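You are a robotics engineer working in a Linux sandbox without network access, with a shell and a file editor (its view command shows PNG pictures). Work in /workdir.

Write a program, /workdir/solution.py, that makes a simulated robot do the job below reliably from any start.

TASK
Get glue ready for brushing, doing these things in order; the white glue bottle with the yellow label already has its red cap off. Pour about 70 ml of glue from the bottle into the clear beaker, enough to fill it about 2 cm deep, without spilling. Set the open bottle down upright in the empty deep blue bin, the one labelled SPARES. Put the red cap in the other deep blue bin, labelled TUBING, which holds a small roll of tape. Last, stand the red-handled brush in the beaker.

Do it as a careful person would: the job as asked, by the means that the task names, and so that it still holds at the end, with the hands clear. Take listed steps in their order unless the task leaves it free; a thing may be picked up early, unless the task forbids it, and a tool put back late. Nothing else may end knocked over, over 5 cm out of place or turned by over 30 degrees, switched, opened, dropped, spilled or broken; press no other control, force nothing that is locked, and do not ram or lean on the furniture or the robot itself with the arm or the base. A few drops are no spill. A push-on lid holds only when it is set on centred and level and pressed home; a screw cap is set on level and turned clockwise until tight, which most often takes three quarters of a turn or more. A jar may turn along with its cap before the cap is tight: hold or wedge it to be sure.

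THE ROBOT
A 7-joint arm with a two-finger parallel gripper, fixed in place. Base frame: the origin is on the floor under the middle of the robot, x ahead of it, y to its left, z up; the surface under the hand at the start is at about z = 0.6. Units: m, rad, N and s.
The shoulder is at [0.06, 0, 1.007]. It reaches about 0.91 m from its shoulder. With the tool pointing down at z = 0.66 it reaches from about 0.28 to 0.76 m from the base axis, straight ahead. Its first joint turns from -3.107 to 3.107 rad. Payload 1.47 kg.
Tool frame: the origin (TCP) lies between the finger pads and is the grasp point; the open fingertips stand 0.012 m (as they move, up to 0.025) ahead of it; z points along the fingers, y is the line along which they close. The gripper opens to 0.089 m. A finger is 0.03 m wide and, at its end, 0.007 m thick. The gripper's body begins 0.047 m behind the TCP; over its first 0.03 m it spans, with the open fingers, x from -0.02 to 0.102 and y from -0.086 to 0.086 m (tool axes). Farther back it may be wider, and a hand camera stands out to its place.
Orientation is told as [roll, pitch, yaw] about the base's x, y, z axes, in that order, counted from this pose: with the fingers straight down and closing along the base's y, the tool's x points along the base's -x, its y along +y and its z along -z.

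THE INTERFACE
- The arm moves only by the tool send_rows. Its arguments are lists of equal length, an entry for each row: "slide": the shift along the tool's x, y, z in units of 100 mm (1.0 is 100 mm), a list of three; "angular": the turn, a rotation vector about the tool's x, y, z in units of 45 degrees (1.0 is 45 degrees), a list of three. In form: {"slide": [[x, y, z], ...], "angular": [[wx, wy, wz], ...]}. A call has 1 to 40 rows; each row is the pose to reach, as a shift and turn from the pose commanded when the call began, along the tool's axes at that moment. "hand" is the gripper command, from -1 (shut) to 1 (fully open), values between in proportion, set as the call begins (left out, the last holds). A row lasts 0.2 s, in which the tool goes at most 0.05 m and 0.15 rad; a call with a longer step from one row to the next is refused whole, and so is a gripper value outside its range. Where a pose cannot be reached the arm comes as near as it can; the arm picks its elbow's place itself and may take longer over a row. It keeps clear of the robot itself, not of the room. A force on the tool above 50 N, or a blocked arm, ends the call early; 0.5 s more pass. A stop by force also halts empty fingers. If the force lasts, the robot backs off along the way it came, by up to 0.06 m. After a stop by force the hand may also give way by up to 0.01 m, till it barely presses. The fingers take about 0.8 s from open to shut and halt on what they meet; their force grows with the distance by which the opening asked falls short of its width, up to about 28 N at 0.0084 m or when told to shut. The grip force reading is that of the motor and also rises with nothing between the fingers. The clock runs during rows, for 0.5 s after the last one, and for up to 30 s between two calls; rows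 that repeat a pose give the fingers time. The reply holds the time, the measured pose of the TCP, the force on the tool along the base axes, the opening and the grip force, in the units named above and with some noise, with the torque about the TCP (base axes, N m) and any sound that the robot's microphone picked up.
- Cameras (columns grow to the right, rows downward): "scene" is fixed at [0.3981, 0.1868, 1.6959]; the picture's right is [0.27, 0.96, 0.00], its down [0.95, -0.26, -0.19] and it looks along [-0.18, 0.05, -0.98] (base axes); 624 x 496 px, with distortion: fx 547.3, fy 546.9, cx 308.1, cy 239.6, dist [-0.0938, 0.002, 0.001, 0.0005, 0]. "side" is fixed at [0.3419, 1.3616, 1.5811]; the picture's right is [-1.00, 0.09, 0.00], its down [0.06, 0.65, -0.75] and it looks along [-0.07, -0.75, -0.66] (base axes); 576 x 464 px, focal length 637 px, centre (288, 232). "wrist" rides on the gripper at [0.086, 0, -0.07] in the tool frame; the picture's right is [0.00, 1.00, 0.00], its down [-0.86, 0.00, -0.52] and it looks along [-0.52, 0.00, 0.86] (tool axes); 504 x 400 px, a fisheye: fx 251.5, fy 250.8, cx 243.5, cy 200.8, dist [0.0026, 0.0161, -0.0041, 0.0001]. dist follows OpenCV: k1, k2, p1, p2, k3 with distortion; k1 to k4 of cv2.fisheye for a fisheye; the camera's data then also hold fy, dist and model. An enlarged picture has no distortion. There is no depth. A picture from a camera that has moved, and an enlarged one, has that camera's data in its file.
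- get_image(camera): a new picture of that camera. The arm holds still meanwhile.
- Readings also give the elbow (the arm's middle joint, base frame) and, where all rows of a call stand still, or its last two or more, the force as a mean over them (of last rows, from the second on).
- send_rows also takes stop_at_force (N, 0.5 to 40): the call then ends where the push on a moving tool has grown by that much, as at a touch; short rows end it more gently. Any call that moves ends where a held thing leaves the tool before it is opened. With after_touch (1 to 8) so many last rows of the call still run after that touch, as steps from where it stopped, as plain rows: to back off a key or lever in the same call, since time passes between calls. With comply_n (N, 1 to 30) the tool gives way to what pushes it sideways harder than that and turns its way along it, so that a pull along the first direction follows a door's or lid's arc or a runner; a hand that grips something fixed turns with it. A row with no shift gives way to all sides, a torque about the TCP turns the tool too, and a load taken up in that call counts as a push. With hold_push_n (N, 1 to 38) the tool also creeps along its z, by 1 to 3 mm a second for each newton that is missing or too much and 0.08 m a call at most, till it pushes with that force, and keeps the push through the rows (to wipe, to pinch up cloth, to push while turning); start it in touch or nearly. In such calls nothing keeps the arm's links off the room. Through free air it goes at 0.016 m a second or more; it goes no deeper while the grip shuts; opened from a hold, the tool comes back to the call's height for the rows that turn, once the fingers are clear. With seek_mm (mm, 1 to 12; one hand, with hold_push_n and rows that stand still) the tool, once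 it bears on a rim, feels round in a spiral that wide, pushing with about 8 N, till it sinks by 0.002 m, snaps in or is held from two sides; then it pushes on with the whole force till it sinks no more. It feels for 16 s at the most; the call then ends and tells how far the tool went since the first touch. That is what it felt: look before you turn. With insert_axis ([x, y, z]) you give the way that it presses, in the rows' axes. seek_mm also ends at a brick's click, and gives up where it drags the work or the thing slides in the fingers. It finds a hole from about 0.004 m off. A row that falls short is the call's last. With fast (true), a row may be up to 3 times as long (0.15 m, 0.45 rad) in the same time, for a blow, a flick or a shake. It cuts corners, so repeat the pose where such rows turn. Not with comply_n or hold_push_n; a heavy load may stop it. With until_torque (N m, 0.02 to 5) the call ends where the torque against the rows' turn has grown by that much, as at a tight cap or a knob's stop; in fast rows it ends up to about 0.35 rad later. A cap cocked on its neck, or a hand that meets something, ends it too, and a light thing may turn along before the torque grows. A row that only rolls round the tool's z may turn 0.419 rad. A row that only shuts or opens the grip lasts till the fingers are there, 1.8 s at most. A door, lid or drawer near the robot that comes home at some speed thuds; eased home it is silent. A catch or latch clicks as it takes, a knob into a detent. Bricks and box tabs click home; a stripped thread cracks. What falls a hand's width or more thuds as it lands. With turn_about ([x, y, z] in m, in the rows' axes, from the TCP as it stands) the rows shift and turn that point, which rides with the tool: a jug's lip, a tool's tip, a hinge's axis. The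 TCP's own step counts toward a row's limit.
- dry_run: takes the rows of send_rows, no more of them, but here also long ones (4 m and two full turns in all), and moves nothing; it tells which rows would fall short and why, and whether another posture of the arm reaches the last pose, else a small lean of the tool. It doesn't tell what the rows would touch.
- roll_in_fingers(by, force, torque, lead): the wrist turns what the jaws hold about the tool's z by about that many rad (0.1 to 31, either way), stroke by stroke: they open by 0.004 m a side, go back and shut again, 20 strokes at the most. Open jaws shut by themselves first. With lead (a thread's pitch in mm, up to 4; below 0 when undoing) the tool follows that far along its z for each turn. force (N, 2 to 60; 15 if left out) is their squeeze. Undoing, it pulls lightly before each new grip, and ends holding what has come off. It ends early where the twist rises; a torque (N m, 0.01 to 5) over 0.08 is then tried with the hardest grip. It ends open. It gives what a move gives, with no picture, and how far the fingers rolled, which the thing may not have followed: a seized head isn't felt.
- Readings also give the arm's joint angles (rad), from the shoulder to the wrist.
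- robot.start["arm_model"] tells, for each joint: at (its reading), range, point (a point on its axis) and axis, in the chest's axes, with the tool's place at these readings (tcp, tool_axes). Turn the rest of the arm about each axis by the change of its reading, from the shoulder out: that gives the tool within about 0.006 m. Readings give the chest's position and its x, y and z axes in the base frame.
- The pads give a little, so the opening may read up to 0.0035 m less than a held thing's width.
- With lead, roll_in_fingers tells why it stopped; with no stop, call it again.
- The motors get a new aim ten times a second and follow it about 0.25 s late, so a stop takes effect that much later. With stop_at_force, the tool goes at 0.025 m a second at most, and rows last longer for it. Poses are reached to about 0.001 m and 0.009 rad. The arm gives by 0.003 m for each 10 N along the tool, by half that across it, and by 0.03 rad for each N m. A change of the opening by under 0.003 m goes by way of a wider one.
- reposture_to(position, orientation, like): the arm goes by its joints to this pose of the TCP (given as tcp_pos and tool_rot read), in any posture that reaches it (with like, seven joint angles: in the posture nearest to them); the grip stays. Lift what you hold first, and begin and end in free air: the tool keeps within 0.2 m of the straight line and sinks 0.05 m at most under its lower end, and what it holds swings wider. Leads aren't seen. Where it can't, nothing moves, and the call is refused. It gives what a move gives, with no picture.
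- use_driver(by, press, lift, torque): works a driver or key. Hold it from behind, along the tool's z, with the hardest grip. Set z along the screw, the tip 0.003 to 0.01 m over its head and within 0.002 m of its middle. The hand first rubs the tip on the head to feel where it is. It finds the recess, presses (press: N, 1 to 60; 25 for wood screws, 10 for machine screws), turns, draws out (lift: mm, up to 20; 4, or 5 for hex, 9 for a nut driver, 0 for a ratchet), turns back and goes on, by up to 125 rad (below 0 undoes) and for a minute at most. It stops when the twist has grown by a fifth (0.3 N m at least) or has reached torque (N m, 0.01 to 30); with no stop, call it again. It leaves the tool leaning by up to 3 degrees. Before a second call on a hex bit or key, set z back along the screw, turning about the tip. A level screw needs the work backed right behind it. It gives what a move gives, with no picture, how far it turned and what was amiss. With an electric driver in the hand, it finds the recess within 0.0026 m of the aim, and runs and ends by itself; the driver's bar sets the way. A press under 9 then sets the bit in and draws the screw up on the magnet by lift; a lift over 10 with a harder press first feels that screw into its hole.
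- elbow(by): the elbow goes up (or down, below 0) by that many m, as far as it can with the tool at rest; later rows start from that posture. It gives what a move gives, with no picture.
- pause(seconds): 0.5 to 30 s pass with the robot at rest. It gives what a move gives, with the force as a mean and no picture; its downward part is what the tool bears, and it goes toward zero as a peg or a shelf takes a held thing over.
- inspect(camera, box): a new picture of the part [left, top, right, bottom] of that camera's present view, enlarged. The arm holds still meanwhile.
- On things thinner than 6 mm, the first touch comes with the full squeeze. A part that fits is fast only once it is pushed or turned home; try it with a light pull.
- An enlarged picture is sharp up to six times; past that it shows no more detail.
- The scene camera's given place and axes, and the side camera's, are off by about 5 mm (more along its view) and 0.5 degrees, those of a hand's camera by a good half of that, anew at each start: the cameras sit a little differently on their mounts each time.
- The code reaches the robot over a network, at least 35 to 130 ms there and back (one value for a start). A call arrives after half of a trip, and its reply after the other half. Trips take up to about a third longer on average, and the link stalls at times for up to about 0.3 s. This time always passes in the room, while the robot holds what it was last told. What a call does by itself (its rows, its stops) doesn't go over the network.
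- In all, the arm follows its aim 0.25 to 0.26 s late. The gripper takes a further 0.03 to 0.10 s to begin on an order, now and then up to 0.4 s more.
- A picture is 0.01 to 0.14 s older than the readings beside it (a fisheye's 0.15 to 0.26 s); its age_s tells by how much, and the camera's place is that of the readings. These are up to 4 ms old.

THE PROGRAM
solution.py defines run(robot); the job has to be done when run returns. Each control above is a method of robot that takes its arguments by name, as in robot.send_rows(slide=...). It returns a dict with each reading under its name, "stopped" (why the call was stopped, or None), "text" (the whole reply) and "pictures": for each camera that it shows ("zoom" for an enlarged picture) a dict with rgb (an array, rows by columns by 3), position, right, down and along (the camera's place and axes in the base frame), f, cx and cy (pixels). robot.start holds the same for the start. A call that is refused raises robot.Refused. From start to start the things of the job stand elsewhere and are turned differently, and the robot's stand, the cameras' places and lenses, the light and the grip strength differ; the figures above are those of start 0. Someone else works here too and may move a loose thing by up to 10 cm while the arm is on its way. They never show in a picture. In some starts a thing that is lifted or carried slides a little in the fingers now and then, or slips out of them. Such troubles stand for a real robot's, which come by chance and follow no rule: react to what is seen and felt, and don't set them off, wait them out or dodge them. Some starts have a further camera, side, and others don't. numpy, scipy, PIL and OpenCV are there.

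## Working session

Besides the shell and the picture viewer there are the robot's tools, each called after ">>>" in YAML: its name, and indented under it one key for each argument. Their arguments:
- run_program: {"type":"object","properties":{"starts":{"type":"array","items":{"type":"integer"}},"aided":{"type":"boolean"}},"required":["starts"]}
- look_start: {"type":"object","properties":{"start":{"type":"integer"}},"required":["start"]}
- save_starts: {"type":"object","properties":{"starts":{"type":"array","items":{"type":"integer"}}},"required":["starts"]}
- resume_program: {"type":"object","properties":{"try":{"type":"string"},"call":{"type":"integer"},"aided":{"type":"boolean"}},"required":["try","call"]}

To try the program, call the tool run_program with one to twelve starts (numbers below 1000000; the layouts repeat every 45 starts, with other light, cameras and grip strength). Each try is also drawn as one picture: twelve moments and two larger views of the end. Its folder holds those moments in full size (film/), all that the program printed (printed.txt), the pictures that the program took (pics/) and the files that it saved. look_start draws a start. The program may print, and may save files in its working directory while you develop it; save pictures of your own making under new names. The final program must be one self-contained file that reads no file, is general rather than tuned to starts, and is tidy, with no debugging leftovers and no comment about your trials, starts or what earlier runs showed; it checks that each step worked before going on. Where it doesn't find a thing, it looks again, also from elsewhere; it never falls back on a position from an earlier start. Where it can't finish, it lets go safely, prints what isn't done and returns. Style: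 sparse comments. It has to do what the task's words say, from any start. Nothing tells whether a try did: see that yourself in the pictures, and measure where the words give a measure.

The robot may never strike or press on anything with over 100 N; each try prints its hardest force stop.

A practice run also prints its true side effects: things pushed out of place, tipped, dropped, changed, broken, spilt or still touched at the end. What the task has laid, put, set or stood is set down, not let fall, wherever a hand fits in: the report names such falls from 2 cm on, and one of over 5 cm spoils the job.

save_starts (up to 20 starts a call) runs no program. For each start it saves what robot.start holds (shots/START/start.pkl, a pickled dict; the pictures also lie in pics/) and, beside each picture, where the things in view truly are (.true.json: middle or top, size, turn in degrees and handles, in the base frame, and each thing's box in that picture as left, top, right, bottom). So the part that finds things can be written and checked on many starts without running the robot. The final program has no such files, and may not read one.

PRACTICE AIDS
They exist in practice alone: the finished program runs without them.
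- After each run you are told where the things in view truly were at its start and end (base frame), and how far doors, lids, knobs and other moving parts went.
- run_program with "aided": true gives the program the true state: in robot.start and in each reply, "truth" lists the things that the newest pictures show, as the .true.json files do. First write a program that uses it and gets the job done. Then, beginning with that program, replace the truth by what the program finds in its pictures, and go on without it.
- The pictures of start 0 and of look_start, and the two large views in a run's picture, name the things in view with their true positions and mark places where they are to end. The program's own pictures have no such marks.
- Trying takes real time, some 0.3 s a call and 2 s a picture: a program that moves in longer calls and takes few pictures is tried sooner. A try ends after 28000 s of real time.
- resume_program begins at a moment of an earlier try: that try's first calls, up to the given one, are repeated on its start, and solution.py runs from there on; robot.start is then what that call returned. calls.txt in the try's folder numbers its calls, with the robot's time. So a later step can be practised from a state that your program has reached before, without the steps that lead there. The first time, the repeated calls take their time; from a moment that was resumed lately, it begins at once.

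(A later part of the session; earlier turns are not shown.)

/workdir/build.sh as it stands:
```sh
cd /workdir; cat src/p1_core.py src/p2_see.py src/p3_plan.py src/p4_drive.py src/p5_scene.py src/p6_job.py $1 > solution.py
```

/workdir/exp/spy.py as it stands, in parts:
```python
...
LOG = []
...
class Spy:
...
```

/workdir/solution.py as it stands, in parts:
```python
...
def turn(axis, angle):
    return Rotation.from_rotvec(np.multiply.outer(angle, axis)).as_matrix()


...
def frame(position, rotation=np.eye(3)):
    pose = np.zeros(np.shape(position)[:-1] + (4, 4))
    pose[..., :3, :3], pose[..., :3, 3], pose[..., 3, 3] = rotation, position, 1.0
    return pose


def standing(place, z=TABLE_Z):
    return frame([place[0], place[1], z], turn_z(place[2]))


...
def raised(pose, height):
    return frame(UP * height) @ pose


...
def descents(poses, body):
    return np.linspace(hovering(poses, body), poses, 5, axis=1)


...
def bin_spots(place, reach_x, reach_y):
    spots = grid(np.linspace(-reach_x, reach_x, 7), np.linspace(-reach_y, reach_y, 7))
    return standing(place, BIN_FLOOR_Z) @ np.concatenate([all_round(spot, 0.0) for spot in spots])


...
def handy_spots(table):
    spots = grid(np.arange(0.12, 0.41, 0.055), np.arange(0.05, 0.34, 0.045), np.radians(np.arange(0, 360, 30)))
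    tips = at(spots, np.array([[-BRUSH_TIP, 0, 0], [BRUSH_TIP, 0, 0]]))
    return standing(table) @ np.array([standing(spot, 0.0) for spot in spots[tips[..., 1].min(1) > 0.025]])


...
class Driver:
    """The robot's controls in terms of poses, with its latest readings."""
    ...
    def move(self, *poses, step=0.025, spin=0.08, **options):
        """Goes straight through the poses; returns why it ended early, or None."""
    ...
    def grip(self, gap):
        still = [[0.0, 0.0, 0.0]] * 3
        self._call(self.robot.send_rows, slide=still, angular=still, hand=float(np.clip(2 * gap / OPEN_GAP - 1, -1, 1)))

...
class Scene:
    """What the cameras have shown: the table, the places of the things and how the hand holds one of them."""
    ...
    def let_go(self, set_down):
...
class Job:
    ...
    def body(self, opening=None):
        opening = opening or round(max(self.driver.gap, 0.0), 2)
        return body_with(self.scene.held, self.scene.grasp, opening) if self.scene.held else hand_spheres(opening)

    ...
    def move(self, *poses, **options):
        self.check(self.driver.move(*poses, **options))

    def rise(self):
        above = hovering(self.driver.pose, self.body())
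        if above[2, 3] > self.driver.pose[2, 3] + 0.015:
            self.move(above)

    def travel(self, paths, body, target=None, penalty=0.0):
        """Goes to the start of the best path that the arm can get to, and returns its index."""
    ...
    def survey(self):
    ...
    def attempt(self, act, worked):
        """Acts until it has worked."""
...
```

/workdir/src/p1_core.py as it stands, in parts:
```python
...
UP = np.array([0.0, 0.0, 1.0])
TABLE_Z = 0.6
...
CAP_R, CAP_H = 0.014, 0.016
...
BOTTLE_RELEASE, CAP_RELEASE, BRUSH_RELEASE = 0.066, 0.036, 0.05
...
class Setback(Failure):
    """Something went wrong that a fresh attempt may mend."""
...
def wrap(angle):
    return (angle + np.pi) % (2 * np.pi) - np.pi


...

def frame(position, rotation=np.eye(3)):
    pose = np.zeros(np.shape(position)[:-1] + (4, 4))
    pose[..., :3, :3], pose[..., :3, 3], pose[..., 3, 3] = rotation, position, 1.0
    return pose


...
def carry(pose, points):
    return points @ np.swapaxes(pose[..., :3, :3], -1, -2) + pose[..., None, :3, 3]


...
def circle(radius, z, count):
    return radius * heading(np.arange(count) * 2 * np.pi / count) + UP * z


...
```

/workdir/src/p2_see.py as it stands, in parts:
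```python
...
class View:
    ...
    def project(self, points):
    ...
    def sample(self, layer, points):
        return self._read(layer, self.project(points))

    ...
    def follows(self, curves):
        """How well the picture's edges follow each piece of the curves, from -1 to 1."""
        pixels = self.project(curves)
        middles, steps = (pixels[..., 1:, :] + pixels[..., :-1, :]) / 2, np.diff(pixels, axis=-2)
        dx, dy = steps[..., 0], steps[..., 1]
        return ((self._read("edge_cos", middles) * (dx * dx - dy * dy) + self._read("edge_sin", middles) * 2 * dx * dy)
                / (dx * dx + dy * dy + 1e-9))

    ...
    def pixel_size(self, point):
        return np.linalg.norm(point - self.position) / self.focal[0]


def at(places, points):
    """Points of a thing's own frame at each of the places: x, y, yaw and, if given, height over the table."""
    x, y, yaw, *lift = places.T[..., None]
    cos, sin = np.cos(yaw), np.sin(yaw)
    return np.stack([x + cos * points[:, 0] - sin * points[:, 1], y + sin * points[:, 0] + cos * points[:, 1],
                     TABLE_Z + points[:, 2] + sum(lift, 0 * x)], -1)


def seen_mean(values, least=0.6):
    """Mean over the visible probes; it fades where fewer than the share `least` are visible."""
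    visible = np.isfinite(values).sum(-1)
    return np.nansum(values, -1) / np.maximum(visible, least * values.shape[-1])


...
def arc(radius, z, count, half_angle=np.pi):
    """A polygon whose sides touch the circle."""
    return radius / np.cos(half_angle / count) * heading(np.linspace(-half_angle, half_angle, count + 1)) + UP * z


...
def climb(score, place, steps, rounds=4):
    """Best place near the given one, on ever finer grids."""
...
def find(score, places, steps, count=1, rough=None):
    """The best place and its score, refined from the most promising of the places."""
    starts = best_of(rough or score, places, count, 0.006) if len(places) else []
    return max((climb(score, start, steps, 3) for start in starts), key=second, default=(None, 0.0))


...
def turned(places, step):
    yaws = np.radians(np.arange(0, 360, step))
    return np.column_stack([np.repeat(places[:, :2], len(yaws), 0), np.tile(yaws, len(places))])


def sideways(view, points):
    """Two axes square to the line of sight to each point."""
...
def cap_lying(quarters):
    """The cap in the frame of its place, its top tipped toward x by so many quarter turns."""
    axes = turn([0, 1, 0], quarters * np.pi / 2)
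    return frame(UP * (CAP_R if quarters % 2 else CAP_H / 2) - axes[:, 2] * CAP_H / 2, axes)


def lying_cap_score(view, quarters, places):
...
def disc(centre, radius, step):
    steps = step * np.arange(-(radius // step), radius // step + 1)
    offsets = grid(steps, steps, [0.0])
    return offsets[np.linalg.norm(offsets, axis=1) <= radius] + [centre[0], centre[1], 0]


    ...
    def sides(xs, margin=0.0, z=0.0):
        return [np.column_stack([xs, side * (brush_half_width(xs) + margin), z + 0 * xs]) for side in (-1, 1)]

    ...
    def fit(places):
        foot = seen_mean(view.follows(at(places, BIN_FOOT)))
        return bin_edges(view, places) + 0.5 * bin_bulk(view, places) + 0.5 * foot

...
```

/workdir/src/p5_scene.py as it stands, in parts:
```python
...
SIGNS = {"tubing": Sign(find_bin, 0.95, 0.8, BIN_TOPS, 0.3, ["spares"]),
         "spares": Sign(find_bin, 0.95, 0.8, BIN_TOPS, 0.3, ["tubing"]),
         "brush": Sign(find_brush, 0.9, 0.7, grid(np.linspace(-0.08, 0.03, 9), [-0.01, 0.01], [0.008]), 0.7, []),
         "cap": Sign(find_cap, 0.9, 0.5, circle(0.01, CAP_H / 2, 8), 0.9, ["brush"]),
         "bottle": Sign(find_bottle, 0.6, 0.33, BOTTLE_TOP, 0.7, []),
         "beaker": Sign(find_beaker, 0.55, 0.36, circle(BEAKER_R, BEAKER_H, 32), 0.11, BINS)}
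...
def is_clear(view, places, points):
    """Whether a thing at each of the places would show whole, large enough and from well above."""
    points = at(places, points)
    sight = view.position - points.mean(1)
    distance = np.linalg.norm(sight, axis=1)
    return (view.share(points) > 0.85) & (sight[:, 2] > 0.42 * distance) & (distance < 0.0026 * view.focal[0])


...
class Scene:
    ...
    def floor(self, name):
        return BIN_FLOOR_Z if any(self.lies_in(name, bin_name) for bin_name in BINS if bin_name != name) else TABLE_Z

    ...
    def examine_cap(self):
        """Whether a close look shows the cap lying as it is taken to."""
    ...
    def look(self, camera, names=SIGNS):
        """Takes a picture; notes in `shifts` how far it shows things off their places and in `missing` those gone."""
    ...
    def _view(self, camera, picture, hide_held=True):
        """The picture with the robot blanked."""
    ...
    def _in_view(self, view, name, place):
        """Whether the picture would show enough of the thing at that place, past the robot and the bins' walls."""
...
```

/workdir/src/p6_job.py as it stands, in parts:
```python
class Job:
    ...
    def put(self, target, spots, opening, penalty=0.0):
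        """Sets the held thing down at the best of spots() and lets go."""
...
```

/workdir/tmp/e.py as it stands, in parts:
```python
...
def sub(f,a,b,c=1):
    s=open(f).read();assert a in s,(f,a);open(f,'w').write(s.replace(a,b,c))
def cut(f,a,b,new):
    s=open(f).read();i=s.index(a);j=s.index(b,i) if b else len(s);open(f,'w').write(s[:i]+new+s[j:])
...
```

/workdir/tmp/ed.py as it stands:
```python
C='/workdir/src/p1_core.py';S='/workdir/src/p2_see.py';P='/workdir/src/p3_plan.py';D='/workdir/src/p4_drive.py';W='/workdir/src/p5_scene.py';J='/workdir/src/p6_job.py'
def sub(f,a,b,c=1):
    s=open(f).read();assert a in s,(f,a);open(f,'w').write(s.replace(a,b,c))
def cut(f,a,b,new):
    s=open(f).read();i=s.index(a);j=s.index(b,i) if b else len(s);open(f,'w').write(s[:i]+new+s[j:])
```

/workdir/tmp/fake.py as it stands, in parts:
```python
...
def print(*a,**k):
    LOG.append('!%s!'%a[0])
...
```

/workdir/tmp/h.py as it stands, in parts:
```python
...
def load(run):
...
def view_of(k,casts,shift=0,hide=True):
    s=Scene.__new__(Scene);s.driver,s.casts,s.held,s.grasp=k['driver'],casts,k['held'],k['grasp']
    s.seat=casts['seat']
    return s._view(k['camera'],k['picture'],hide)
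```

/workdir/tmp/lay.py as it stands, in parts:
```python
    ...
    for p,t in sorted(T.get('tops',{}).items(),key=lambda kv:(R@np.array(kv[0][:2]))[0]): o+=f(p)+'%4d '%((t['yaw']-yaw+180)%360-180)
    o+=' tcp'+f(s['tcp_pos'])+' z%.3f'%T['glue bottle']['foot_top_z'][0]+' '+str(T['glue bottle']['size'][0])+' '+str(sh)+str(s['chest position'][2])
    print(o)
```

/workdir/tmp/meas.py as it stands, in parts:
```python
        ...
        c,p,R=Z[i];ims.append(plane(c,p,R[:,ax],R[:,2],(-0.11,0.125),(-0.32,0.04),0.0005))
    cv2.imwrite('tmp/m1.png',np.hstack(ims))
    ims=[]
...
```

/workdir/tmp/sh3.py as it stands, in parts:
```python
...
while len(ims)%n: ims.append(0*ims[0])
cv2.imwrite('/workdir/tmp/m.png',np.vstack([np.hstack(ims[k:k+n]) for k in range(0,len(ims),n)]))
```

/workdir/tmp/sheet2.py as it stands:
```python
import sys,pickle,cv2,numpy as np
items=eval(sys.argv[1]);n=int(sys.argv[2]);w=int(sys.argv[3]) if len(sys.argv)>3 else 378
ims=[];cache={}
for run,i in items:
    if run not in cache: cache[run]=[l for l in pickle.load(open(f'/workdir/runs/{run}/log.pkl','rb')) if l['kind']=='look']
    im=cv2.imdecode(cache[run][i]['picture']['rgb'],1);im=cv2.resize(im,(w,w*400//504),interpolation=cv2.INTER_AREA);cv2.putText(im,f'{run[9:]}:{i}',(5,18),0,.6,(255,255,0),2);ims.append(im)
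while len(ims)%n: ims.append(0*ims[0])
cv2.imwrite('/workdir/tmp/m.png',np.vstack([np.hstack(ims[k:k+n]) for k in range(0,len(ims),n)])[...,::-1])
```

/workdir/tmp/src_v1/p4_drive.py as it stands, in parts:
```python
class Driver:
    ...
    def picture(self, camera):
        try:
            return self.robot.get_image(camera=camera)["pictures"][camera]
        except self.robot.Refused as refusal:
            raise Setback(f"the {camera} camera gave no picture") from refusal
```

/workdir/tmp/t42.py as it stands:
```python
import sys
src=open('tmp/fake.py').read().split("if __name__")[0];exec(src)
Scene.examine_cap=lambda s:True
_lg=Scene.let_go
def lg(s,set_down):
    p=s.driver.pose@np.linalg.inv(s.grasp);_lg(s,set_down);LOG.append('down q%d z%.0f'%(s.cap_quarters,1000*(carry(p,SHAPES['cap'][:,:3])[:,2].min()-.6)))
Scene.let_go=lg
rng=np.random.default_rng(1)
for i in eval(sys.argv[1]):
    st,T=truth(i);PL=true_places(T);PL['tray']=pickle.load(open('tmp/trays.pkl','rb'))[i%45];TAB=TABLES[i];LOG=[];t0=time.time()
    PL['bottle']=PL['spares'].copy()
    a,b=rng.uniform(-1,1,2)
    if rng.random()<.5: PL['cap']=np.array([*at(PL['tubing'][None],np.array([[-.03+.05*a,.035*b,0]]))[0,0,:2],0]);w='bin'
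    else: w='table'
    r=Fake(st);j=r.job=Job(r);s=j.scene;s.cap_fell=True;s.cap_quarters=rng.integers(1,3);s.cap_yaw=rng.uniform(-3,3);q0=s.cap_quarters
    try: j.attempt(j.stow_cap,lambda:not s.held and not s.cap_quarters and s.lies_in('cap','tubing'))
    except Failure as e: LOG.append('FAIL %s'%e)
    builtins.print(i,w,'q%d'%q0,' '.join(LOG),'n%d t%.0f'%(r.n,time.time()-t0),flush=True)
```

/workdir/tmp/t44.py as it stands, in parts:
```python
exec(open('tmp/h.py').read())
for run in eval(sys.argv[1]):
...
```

```bash
cd /workdir; cat > tmp/t45.py <<'EOF'
exec(open('tmp/h.py').read())
warnings.simplefilter('ignore')
ims=[]
def scores(v,pl,lift):
    o=[]
    for quarters in range(3):
        spots = turned(disc(pl, 0.008, 0.002), 15 if quarters == 1 else 360)
        spots = np.column_stack([spots, np.full(len(spots),lift)])
        o.append(find(partial(lying_cap_score, v, quarters), spots, (0.001, 0.001, 0.1 * (quarters == 1))))
    b=o[1][0].copy();b[2]+=np.pi
    flip=climb(partial(lying_cap_score, v, 1),b,(0.001,0.001,0.05),3)[1]
    return [x[1] for x in o],o[1][0][2],flip
for run in eval(sys.argv[1]):
    S,K,casts,_=load(run);o=[]
    for i,k in enumerate(K):
        t=k['true'].get('cap')
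        if k['camera']!='wrist' or not t or k.get('held') or 'cap' not in k.get('places',{}): continue
        if np.linalg.norm(np.subtract(k['picture']['position'],t['centre']))>.22: continue
        if len(sys.argv)>2 and 'examine' not in k: continue
        v=view_of(k,casts);q=round(t['tilt']/90);lift=t['foot_top_z'][0]-.6;lift=.004*(lift>.002)
        s,yaw,flip=scores(v,k['places']['cap'],lift)
        m=s[q]-max(x for j,x in enumerate(s) if j!=q)
        o.append('%d:q%d %.2f'%(i,q,m)+(' f%.2f'%(s[1]-flip) if q==1 else '')+('!' if m<.1 else ''))
        if 'examine' in k and (q==1 or m<.2):
            u=v.project(np.array(t['centre'])).round().astype(int);im=np.pad(k['picture']['rgb'],((60,60),(60,60),(0,0)))[u[1]+10:u[1]+110,u[0]+10:u[0]+110]
            im=cv2.resize(im,(200,200));cv2.putText(im,'%s:%d q%d %.2f'%(run[9:],i,q,m),(2,14),0,.5,(255,255,0),1);ims.append(im)
    print(run,*o,sep=' | ',flush=True)
if ims:
    ims=ims[:56]
    while len(ims)%8: ims.append(0*ims[0])
    cv2.imwrite('tmp/m.png',np.vstack([np.hstack(ims[k:k+8]) for k in range(0,len(ims),8)])[...,::-1])
EOF
(OMP_NUM_THREADS=1 python3 tmp/t45.py "runs('019')+runs('021')+runs('008')" > tmp/o1.txt &) ; OMP_NUM_THREADS=1 python3 tmp/t45.py "runs('025')" 1; sleep 45; cat tmp/o1.txt
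```

```text
025_start13 | 31:q2 0.68 | 34:q2 0.67 | 36:q2 0.62 | 43:q2 0.70 | 45:q2 0.40 | 52:q1 0.64 f0.30 | 54:q1 0.80 f0.30 | 61:q0 0.30 | 63:q0 0.30 | 74:q2 0.68 | 77:q2 0.64 | 79:q2 0.54 | 86:q1 0.62 f0.30 | 88:q1 0.81 f0.30 | 95:q0 0.30 | 97:q0 0.30 | 104:q0 0.30 | 106:q0 0.30
025_start20 | 27:q2 0.68 | 30:q2 0.68 | 32:q2 0.58 | 39:q1 0.26 f0.19 | 41:q1 0.50 f0.30 | 48:q0 0.30 | 50:q0 0.30 | 57:q2 0.68 | 60:q2 0.63 | 62:q2 0.37 | 70:q1 0.43 f0.15 | 73:q1 0.27 f0.09 | 76:q1 0.55 f0.30 | 78:q1 0.94 f0.30 | 85:q0 0.30 | 87:q0 0.30 | 96:q2 0.65 | 99:q2 0.63 | 101:q2 0.43 | 111:q1 0.54 f0.41 | 114:q1 0.29 f0.20 | 116:q1 0.54 f0.30 | 123:q0 0.30 | 125:q0 0.30
019_start20 | 20:q0 0.30 | 32:q0 0.30 | 33:q0 0.24
019_start22 | 14:q0 0.27 | 30:q0 0.30 | 31:q0 0.30 | 40:q0 -0.01! | 50:q0 -0.25! | 52:q0 -0.02! | 58:q0 -0.15! | 60:q0 -0.00! | 61:q0 0.00!
019_start23 | 34:q0 0.30 | 35:q0 0.30
019_start25 | 41:q0 0.30 | 42:q0 0.30
019_start27 | 22:q0 0.30 | 23:q0 0.30
019_start28 | 22:q0 0.30 | 23:q0 0.30 | 37:q0 0.00!
019_start29 | 34:q0 0.30 | 35:q0 0.27
019_start31 | 12:q0 0.30 | 22:q0 0.30 | 23:q0 0.30
019_start32 | 22:q0 0.30 | 34:q0 0.30 | 35:q0 0.28
019_start33 | 32:q0 0.30 | 33:q0 0.30
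019_start6 | 48:q0 0.30 | 49:q0 0.28
019_start8 | 32:q0 0.30 | 33:q0 0.30
021_start34 | 26:q0 0.30 | 27:q0 0.30
021_start36 | 12:q0 -0.13! | 28:q0 0.30 | 38:q0 0.30 | 39:q0 0.30
021_start37 | 24:q0 0.30 | 25:q0 0.30
021_start38 | 24:q0 0.30 | 25:q0 0.30
021_start39 | 30:q0 0.30 | 31:q0 0.30
021_start40 | 38:q0 0.30 | 39:q0 0.30
021_start41 | 20:q0 0.30 | 32:q0 0.30 | 33:q0 0.30
021_start43 | 30:q0 0.30 | 31:q0 0.30
021_start44 | 20:q0 0.02! | 32:q0 0.30 | 33:q0 0.29
021_start52 | 22:q0 0.30 | 39:q0 0.30 | 40:q0 0.30
021_start58 | 22:q0 0.30 | 23:q0 0.30
021_start71 | 35:q0 0.30 | 36:q0 0.30
008_start11 | 7:q0 0.30 | 23:q0 0.30 | 24:q0 0.30
008_start13 | 25:q0 0.30 | 26:q0 0.30
008_start18 | 7:q0 0.30
008_start2 | 23:q0 0.30 | 24:q0 0.30
008_start21 | 7:q0 0.30 | 23:q0 0.30 | 24:q0 0.30
008_start26 | 23:q0 0.30 | 24:q0 0.30
008_start3 | 7:q0 0.30
008_start30
008_start35 | 7:q0 0.03! | 22:q0 0.30 | 23:q0 0.30
008_start42
008_start7 | 7:q0 -0.19! | 23:q0 0.30 | 24:q0 0.30
008_start9 | 7:q0 0.00! | 23:q0 0.30 | 24:q0 0.30
```

View /workdir/tmp/m.png

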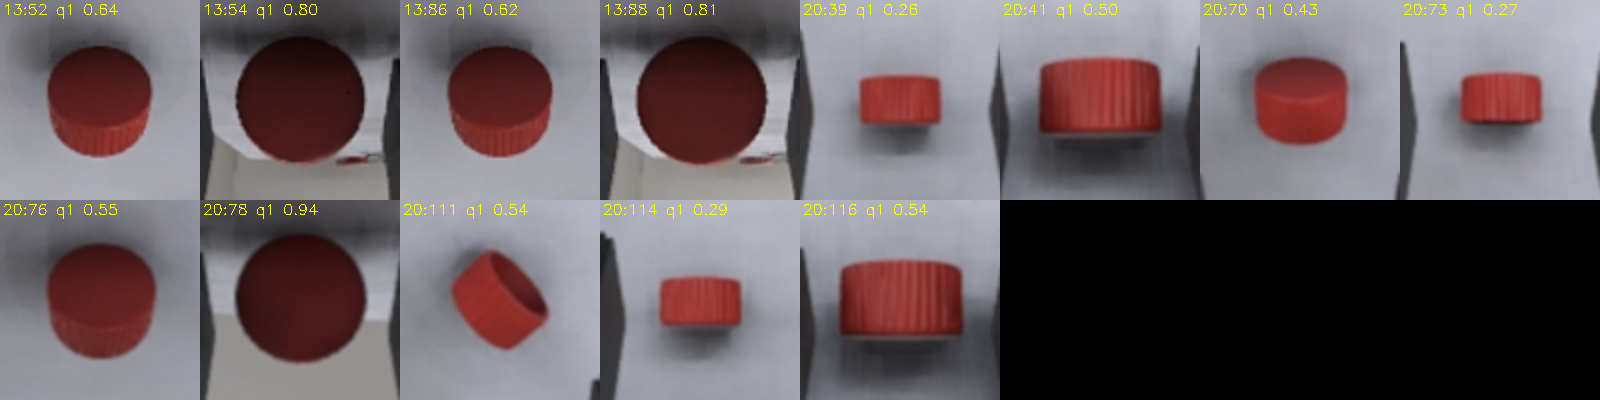

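```bash
cd /workdir; python3 tmp/sheet2.py "[('019_start22',i) for i in (40,50,52,58,60,61)]+[('019_start28',37),('021_start36',12)]" 4 378; cp tmp/m.png tmp/m1.png; cat > tmp/t46.py <<'EOF'
exec(open('tmp/h.py').read())
ims=[]
for run,ii in (('025_start20',(27,39,48,70,73,76,111,114)),('025_start13',(31,52,61,63))):
    S,K,casts,_=load(run)
    for i in ii:
        z=K[i]['zoom'];im=cv2.imdecode(z['rgb'],1);print({k:v for k,v in z.items() if k!='rgb'},im.shape) if i==27 else 0
        im=cv2.resize(im,(378,300));cv2.putText(im,'%s:%d'%(run[9:],i),(2,14),0,.5,(255,255,0),1);ims.append(im[...,::-1])
cv2.imwrite('tmp/m.png',np.vstack([cv2.imread('tmp/m1.png')]+[np.hstack(ims[k:k+4]) for k in range(0,len(ims),4)]))
EOF
python3 tmp/t46.py
```

```text
{'position': array([0.5, 0.5, 0.8]), 'right': array([ 0.7, -0.7,  0. ]), 'down': array([-0.7, -0.7,  0.3]), 'along': array([-0.2, -0.2, -1. ]), 'f': 1114.1, 'cx': 239.9, 'cy': 190.1, 'age_s': 0.226} (504, 504, 3)
```

View /workdir/tmp/m.png

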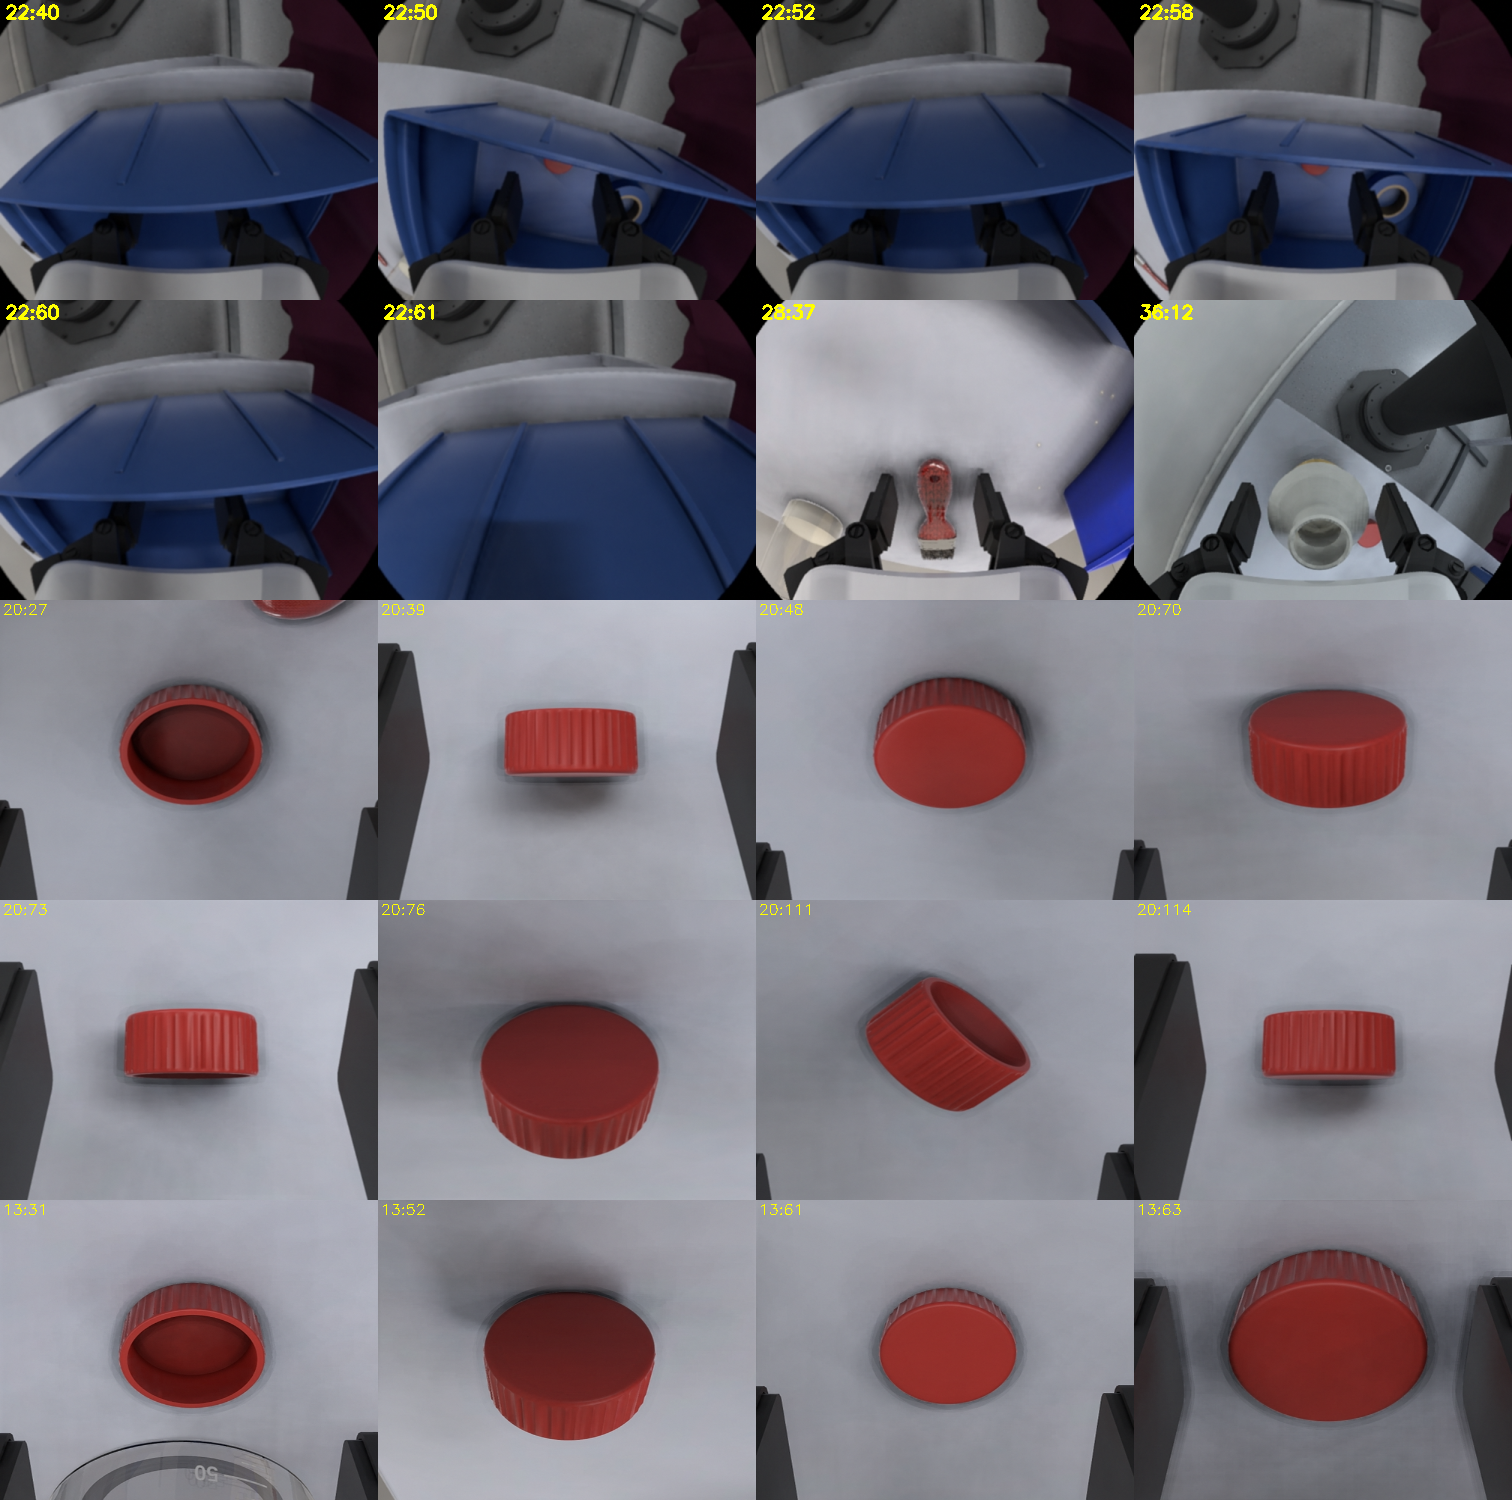

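```bash
cd /workdir; cat tmp/ed.py > tmp/e.py; cat >> tmp/e.py <<'EOF'
cut(D,'    def picture(self, camera):',None,'''    def picture(self, camera, box=None):
        try:
            if box is None:
                return self.robot.get_image(camera=camera)["pictures"][camera]
            return self.robot.inspect(camera=camera, box=box)["pictures"]["zoom"]
        except self.robot.Refused as refusal:
            raise Setback(f"the {camera} camera gave no picture") from refusal
''')
cut(S,'def lying_cap_score(','def disc(','''def lying_cap_score(view, quarters, places):
    """How well the outline fits, and whether the end in view is hollow or flat as it should be."""
    def points(local):
        return at(places, carry(cap_lying(quarters), local))

    def end(z):
        rim, within = (view.sample("glow", points(circle(CAP_R - inset, z, 24))) for inset in (0.001, 0.0035))
        return seen_mean(view.follows(points(arc(CAP_R, z, 24)))), seen_mean(np.tanh((rim - within) / 0.2))

    middle = points(UP[None] * CAP_H / 2)
    axis = (points(UP[None] * CAP_H) - middle) / (CAP_H / 2)
    outward = circle(1, 0, 28)[:, :2] @ sideways(view, middle[:, 0])
    along = (outward * axis).sum(-1, keepdims=True)
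    outline = middle + np.sign(along) * CAP_H / 2 * axis + CAP_R * (outward - along * axis) / np.sqrt(1.001 - along ** 2)
    inside, outside = (view.sample("red", outline + margin * outward) for margin in (-0.0012, 0.0012))
    (top, dent), (mouth, hollow) = end(CAP_H), end(0.0)
    top_in_view = (axis * (view.position - middle)).sum((1, 2)) > 0
    return seen_mean(inside - outside) + 0.5 * np.where(top_in_view, top + 0.3 - np.abs(dent), mouth + hollow - 0.3)


def find_lie(view, place, lift, lies):
    """The best of the cap's lies, each as its quarter turns from upright and the heading of its top, and its score."""
    found = []
    for quarters, yaws in lies:
        spots = disc(place, 0.012, 0.002)
        places = np.array([(x, y, yaw, lift) for (x, y, _), yaw in product(spots, yaws)])
        best, score = find(partial(lying_cap_score, view, quarters), places, (0.001, 0.001, 0.1 * (quarters == 1)), 2)
        found.append(((quarters, best[2]), score))
    return max(found, key=second)


''')
sub(W,'self.cap_fell, self.cap_quarters, self.cap_yaw = False, 0, 0.0','self.cap_fell, self.cap_seen, self.cap_quarters, self.cap_yaw = False, True, 0, 0.0')
sub(W,'return self.sightings[name] >= 2 and self.errors[name] < 0.013','return self.sightings[name] >= 2 and self.errors[name] < 0.013 and (name != "cap" or self.cap_seen)')
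sub(W,'''            self.cap_fell |= not set_down
''','''            self.cap_fell, self.cap_seen = self.cap_fell or not set_down, set_down
''')
cut(W,'    def examine_cap(self):','    def locate_table','')
sub(W,'''        if camera == "scene":
            tray,''','''        if camera == "wrist" and self.cap_fell and "cap" in names and "cap" in self.places.keys() - self.missing:
            self._examine_cap(view)
        if camera == "scene":
            tray,''')
sub(W,'''    def _table_spots(self, step):''','''    def _examine_cap(self, view):
        """Tells from an enlarged picture how a cap that has fallen lies."""
        place, lift = self.places["cap"], self.floor("cap") - TABLE_Z
        middle = at(place[None], UP[None] * CAP_H / 2)[0, 0]
        if not self._in_view(view, "cap", place) or not is_clear(view, place[None], SIGNS["cap"].points)[0]:
            return
        half = np.clip(0.06 / view.pixel_size(middle), 42, 120)
        centre = np.clip(view.project(middle), half, view.size - half)
        box = np.concatenate([centre - half, centre + half]).astype(int).tolist()
        view = self._view("wrist", self.driver.picture("wrist", box))
        lie, score = find_lie(view, place, lift, [(0, [0.0]), (1, np.radians(np.arange(0, 360, 15))), (2, [0.0])])
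        if score < 1.0:
            return
        expected, rival = find_lie(view, place, lift, [(self.cap_quarters, [self.cap_yaw])])
        if not self.cap_seen or score > rival + 0.1 or abs(expected[1] - self.cap_yaw) > 0.3:
            self.cap_quarters, self.cap_yaw = lie
        self.cap_seen = True

    def _table_spots(self, step):''')
sub(J,'''            if name == "cap" and self.scene.cap_fell and not self.scene.examine_cap():
                raise Setback("the cap lies another way up")
''','')
sub(J,'''        scene = self.scene
        scene.look("wrist", names)
''','''        scene = self.scene
        lie = scene.cap_quarters, scene.cap_yaw
        scene.look("wrist", names)
        if target == "cap" and lie != (scene.cap_quarters, scene.cap_yaw):
            raise Setback("the cap lies otherwise than it seemed")
''')
sub(J,'''            self.put("tubing", spots, CAP_RELEASE)
        else:''','''            self.put("tubing", spots, CAP_RELEASE)
            scene.cap_fell = False
        else:''')
EOF
python3 tmp/e.py
cat > tmp/t47.py <<'EOF'
exec(open('tmp/h.py').read())
warnings.simplefilter('ignore')
for run in eval(sys.argv[1]):
    S,K,casts,_=load(run);o=[]
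    for i,k in enumerate(K):
        t=k['true'].get('cap')
        if 'zoom' not in k or not t: continue
        z=dict(k['zoom'],rgb=cv2.imdecode(k['zoom']['rgb'],1));v=view_of(dict(k,picture=z),casts);q=round(t['tilt']/90);lift=.004*(t['foot_top_z'][0]>.602)
        t0=time.time();pl=k['places']['cap']
        r=[find_lie(v,pl,lift,[l]) for l in [(0, [0.0]), (1, np.radians(np.arange(0, 360, 15))), (2, [0.0])]];s=[x[1] for x in r];dt=time.time()-t0
        m=s[q]-max(x for j,x in enumerate(s) if j!=q);yaw=r[1][0][1]
        o.append('%d:q%d d%.2f s%.2f m%.2f'%(i,q,np.linalg.norm(v.position-t['centre']),s[q],m)+(' y%.0f f%.2f'%(np.degrees(wrap(yaw)),s[1]-find_lie(v,pl,lift,[(1,[yaw+np.pi])])[1]) if q==1 else '')+('!' if m<.1 else ''))
    print(run,*o,'%.1fs'%dt,sep=' | ',flush=True)
EOF
OMP_NUM_THREADS=1 python3 tmp/t47.py "runs('025')"
```

```text
025_start13 | 31:q2 d0.17 s1.76 m0.48 | 34:q2 d0.17 s1.78 m0.46 | 36:q2 d0.12 s1.73 m0.55 | 43:q2 d0.15 s1.84 m0.62 | 45:q2 d0.12 s1.68 m0.30 | 52:q1 d0.14 s1.56 m0.73 y-132 f0.28 | 54:q1 d0.12 s1.40 m0.77 y-141 f0.30 | 61:q0 d0.18 s1.45 m0.29 | 63:q0 d0.12 s1.47 m0.30 | 74:q2 d0.19 s1.82 m0.40 | 77:q2 d0.19 s1.79 m0.60 | 79:q2 d0.13 s1.73 m0.62 | 86:q1 d0.14 s1.55 m0.72 y-135 f0.26 | 88:q1 d0.12 s1.26 m0.64 y-116 f0.30 | 95:q0 d0.19 s1.60 m0.30 | 97:q0 d0.13 s1.39 m0.30 | 104:q0 d0.17 s1.52 m0.22 | 106:q0 d0.12 s1.51 m0.28 | 0.3s
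025_start20 | 27:q2 d0.17 s1.62 m0.49 | 30:q2 d0.19 s1.78 m0.65 | 32:q2 d0.13 s1.64 m0.55 | 39:q1 d0.18 s1.47 m0.79 y-44 f0.27 | 41:q1 d0.12 s1.35 m0.62 y-44 f0.30 | 48:q0 d0.16 s1.58 m0.29 | 50:q0 d0.12 s1.48 m0.30 | 57:q2 d0.16 s1.77 m0.50 | 60:q2 d0.19 s1.77 m0.66 | 62:q2 d0.13 s1.66 m0.61 | 70:q1 d0.16 s1.56 m0.56 y162 f0.21 | 73:q1 d0.18 s1.23 m0.57 y-18 f-0.26 | 76:q1 d0.14 s1.59 m0.70 y162 f0.29 | 78:q1 d0.12 s1.23 m0.65 y-176 f0.22 | 85:q0 d0.17 s1.60 m0.27 | 87:q0 d0.12 s1.58 m0.29 | 96:q2 d0.18 s1.81 m0.47 | 99:q2 d0.19 s1.75 m0.64 | 101:q2 d0.13 s1.63 m0.58 | 111:q1 d0.16 s1.46 m0.57 y128 f-0.10 | 114:q1 d0.18 s1.22 m0.57 y131 f-0.23 | 116:q1 d0.12 s1.36 m0.74 y-49 f0.30 | 123:q0 d0.16 s1.57 m0.28 | 125:q0 d0.11 s1.50 m0.30 | 0.2s
```

```bash
cd /workdir; cat tmp/ed.py > tmp/e.py; cat >> tmp/e.py <<'EOF'
cut(S,'def lying_cap_score(','def disc(','''def cap_outline_score(view, quarters, places):
    middle, top = (at(places, carry(cap_lying(quarters), UP[None] * z)) for z in (CAP_H / 2, CAP_H))
    axis = (top - middle) / (CAP_H / 2)
    outward = circle(1, 0, 28)[:, :2] @ sideways(view, middle[:, 0])
    along = (outward * axis).sum(-1, keepdims=True)
    radial = (outward - along * axis) / np.sqrt(1.001 - along ** 2)
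    outline = middle + np.sign(along) * CAP_H / 2 * axis + CAP_R * radial
    inside, outside = (view.sample("red", outline + margin * outward) for margin in (-0.0012, 0.0012))
    return seen_mean(inside - outside)


def lying_cap_score(view, quarters, places):
    """How well the outline fits, and whether the end in view is hollow or flat as it should be."""
    def points(local):
        return at(places, carry(cap_lying(quarters), local))

    def end(z):
        outer, inner = (seen_mean(view.follows(points(arc(CAP_R - inset, z, 24)))) for inset in (0.0, 0.002))
        rim, within = (view.sample("glow", points(circle(CAP_R - inset, z, 24))) for inset in (0.001, 0.0035))
        return outer, seen_mean(np.tanh((rim - within) / 0.2)) + 0.5 * inner - 0.35

    (top, dent), (mouth, hollow) = end(CAP_H), end(0.0)
    to_top, to_mouth = (np.linalg.norm(points(UP[None] * z)[:, 0] - view.position, axis=1) for z in (CAP_H, 0.0))
    return cap_outline_score(view, quarters, places) + 0.5 * np.where(to_top < to_mouth, top - dent.clip(-0.3), mouth + hollow)


def find_lie(view, place, lift, quarters, yaws):
    """The cap's quarter turns from upright with the best of the headings for its top, and how well they fit."""
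    places = np.array([(x, y, yaw, lift) for (x, y, _), yaw in product(disc(place, 0.012, 0.002), yaws)])
    outline, steps = partial(cap_outline_score, view, quarters), (0.0007, 0.0007, 0.07 * (quarters == 1))
    best, score = climb(partial(lying_cap_score, view, quarters), find(outline, places, steps)[0], steps, 3)
    return (quarters, best[2]), score


''')
cut(W,'        lie, score = find_lie(','    def _table_spots','''        fit = partial(find_lie, self._view("wrist", self.driver.picture("wrist", box)), place, lift)
        side = fit(1, np.radians(np.arange(0, 180, 10)))
        lie, score = max(fit(0, [0.0]), side, fit(1, [side[0][1] + np.pi]), fit(2, [0.0]), key=second)
        if score > (fit(self.cap_quarters, [self.cap_yaw])[1] + 0.1 if self.cap_seen else 1.0):
            self.cap_seen, (self.cap_quarters, self.cap_yaw) = True, lie

''')
sub(W,'''        view = self._view("wrist", self.driver.picture("wrist", box))
''','')
EOF
python3 tmp/e.py
cat > tmp/t47.py <<'EOF'
exec(open('tmp/h.py').read())
warnings.simplefilter('ignore')
for run in eval(sys.argv[1]):
    S,K,casts,_=load(run);o=[]
    for i,k in enumerate(K):
        t=k['true'].get('cap')
        if 'zoom' not in k or not t: continue
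        z=dict(k['zoom'],rgb=cv2.imdecode(k['zoom']['rgb'],1));v=view_of(dict(k,picture=z),casts);q=round(t['tilt']/90);lift=.004*(t['foot_top_z'][0]>.602)
        t0=time.time();pl=k['places']['cap'];fit=partial(find_lie,v,pl,lift);side=fit(1, np.radians(np.arange(0, 180, 10)));sides=sorted([side,fit(1,[side[0][1]+np.pi])],key=second)
        r=[fit(0,[0.]),sides[1],fit(2,[0.])];s=[x[1] for x in r];dt=time.time()-t0
        m=s[q]-max(x for j,x in enumerate(s) if j!=q);yaw=r[1][0][1]
        o.append('%d:q%d d%.2f s%.2f m%.2f'%(i,q,np.linalg.norm(v.position-t['centre']),s[q],m)+(' y%.0f f%.2f'%(np.degrees(wrap(yaw)),s[1]-sides[0][1]) if q==1 else '')+('!' if m<.1 else ''))
    print(run,*o,'%.1fs'%dt,sep=' | ',flush=True)
EOF
OMP_NUM_THREADS=1 python3 tmp/t47.py "runs('025')"; sed -n '/def _examine_cap/,/def _table_spots/p' src/p5_scene.py
```

```text
025_start13 | 31:q2 d0.17 s1.85 m0.69 | 34:q2 d0.17 s1.86 m0.68 | 36:q2 d0.12 s1.74 m0.60 | 43:q2 d0.15 s1.89 m0.75 | 45:q2 d0.12 s1.84 m0.61 | 52:q1 d0.14 s1.57 m0.71 y-133 f0.30 | 54:q1 d0.12 s1.45 m0.82 y-141 f0.37 | 61:q0 d0.18 s1.48 m0.31 | 63:q0 d0.12 s1.53 m0.35 | 74:q2 d0.19 s1.93 m0.66 | 77:q2 d0.19 s1.95 m0.90 | 79:q2 d0.13 s1.82 m0.77 | 86:q1 d0.14 s1.56 m0.69 y-134 f0.28 | 88:q1 d0.12 s1.31 m0.68 y-168 f0.31 | 95:q0 d0.19 s1.63 m0.34 | 97:q0 d0.13 s1.51 m0.43 | 104:q0 d0.17 s1.54 m0.25 | 106:q0 d0.12 s1.50 m0.29 | 0.2s
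025_start20 | 27:q2 d0.17 s1.74 m0.76 | 30:q2 d0.19 s1.96 m0.98 | 32:q2 d0.13 s1.76 m0.78 | 39:q1 d0.18 s1.41 m0.73 y136 f0.05 | 41:q1 d0.12 s1.44 m0.70 y-45 f0.23 | 48:q0 d0.16 s1.58 m0.29 | 50:q0 d0.12 s1.51 m0.31 | 57:q2 d0.16 s1.86 m0.71 | 60:q2 d0.19 s1.94 m1.00 | 62:q2 d0.13 s1.75 m0.80 | 70:q1 d0.16 s1.56 m0.53 y160 f0.19 | 73:q1 d0.18 s1.75 m1.15 y163 f0.68 | 76:q1 d0.14 s1.59 m0.69 y163 f0.31 | 78:q1 d0.12 s1.36 m0.72 y122 f0.44 | 85:q0 d0.17 s1.60 m0.29 | 87:q0 d0.12 s1.60 m0.32 | 96:q2 d0.18 s1.93 m0.76 | 99:q2 d0.19 s1.92 m0.95 | 101:q2 d0.13 s1.72 m0.79 | 111:q1 d0.16 s1.76 m0.87 y-49 f0.43 | 114:q1 d0.18 s1.41 m0.74 y131 f0.06 | 116:q1 d0.12 s1.45 m0.78 y-49 f0.22 | 123:q0 d0.16 s1.57 m0.29 | 125:q0 d0.11 s1.54 m0.37 | 0.1s
    def _examine_cap(self, view):
        """Tells from an enlarged picture how a cap that has fallen lies."""
        place, lift = self.places["cap"], self.floor("cap") - TABLE_Z
        middle = at(place[None], UP[None] * CAP_H / 2)[0, 0]
        if not self._in_view(view, "cap", place) or not is_clear(view, place[None], SIGNS["cap"].points)[0]:
            return
        half = np.clip(0.06 / view.pixel_size(middle), 42, 120)
        centre = np.clip(view.project(middle), half, view.size - half)
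        box = np.concatenate([centre - half, centre + half]).astype(int).tolist()
        fit = partial(find_lie, self._view("wrist", self.driver.picture("wrist", box)), place, lift)
        side = fit(1, np.radians(np.arange(0, 180, 10)))
        lie, score = max(fit(0, [0.0]), side, fit(1, [side[0][1] + np.pi]), fit(2, [0.0]), key=second)
        if score > (fit(self.cap_quarters, [self.cap_yaw])[1] + 0.1 if self.cap_seen else 1.0):
            self.cap_seen, (self.cap_quarters, self.cap_yaw) = True, lie

    def _table_spots(self, step):
```

```bash
cd /workdir; cat tmp/ed.py > tmp/e.py; cat >> tmp/e.py <<'EOF'
sub(W,'''        if score > (fit(self.cap_quarters, [self.cap_yaw])[1] + 0.1 if self.cap_seen else 1.0):
''','''        if score > 1.0 and (not self.cap_seen or score > fit(self.cap_quarters, [self.cap_yaw])[1] + 0.15):
''')
EOF
python3 tmp/e.py
cat > exp/zoom.py <<'EOF'


def _picture(s, camera, box=None, _p=Driver.picture):
    z = _p(s, camera, box)
    if box is not None:
        next(l for l in LOG[::-1] if l['kind'] == 'look')['zoom'] = dict(z, rgb=cv2.imencode('.png', z['rgb'])[1])
    return z
Driver.picture = _picture


def _examine(s, view, _e=Scene._examine_cap):
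    before = (s.cap_seen, s.cap_quarters, round(np.degrees(s.cap_yaw)))
    _e(s, view)
    k = next(l for l in LOG[::-1] if l['kind'] == 'look')
    t = [t for t in k['truth'] or [] if t['name'] == 'glue bottle cap']
    after = (s.cap_seen, s.cap_quarters, round(np.degrees(s.cap_yaw)))
    if 'zoom' in k and (before != after or not s.cap_seen or t and round(t[0]['tilt'] / 90) != s.cap_quarters):
        print('  ex', sum(l['kind'] == 'look' for l in LOG) - 1, *after, t and (t[0]['centre'], t[0]['tilt']))
Scene._examine_cap = _examine
EOF
cat > exp/drop.py <<'EOF'


ROUNDS = 'tbb'


def run(robot):
    job = Job(Spy(robot)); s = job.scene; rng = np.random.default_rng(int(robot.start['tcp_pos'][0] * 1e4) % 1000)
    try:
        job.survey()
        for n, where in enumerate(ROUNDS):
            class Got(Exception): pass
            def put(target, *a, _p=Job.put):
                if target == 'tubing': raise Got
                _p(job, target, *a)
            job.put = put
            try: job.attempt(job.stow_cap, lambda: False)
            except Got: pass
            del job.put
            if where == 't':
                spots = handy_spots(s.table); spots = spots[rng.permutation(len(spots))[:200]]
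                far = np.min([np.linalg.norm(spots[:, :2, 3] - p[:2], axis=1) for m, p in s.places.items()], 0)
                mid = np.linalg.norm(spots[:, :2, 3] - carry(standing(s.table), np.array([[.3, .22, 0]]))[0, :2], axis=1)
                pen = 10 * mid - 10 * np.minimum(far, .12) + 2
                goals = raised(spots @ frame([0, 0, 0], turn([0, 1, 0], rng.choice([-1, 1]) * rng.uniform(.2, .7))) @ s.grasp, rng.uniform(.03, .08))
            else:
                spots = bin_spots(s.places['tubing'], 0.075, 0.036); pen = 0.0
                goals = spots @ s.grasp
            i = job.travel(descents(goals, job.body(CAP_RELEASE)), job.body(CAP_RELEASE), None, pen)
            goal = goals[i]
            if where == 'b':
                goal = raised(spots[i] @ frame([0, 0, 0], turn([0, 1, 0], rng.choice([-1, 1]) * rng.uniform(.1, .35))) @ s.grasp, rng.uniform(.11, .17))
            job.driver.move(goal, stop_at_force=5); job.driver.grip(0.04); s.let_go(False); job.driver.load(1); job.rise()
            print('DROPPED', n, where)
        job.attempt(job.stow_cap, partial(job.is_in, 'cap', 'tubing'))
    except Failure as f:
        print('FAILED', f)
    finally:
        pickle.dump(LOG, open('log.pkl', 'wb'))
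EOF
bash build.sh "exp/spy.py exp/zoom.py exp/drop.py"; python3 -c "import ast;ast.parse(open('/workdir/solution.py').read())"; OMP_NUM_THREADS=1 python3 tmp/t42.py '[16]'
```

```text
16 bin q2 None(157,77,0.45) cap(9,53,0.26) cap L180 tabl(69,103,0.32) down q2 z0 [2] cap(32,58,0.35) cap L-128 [2] tabl(19,136,0.73) down q1 z1 cap(21,80,0.22) cap L52 [2] tabl(20,77,0.37) down q0 z1 cap(40,124,0.43) cap L-0 tubi(8,58,0.29) down q0 z1 n76 t22
```

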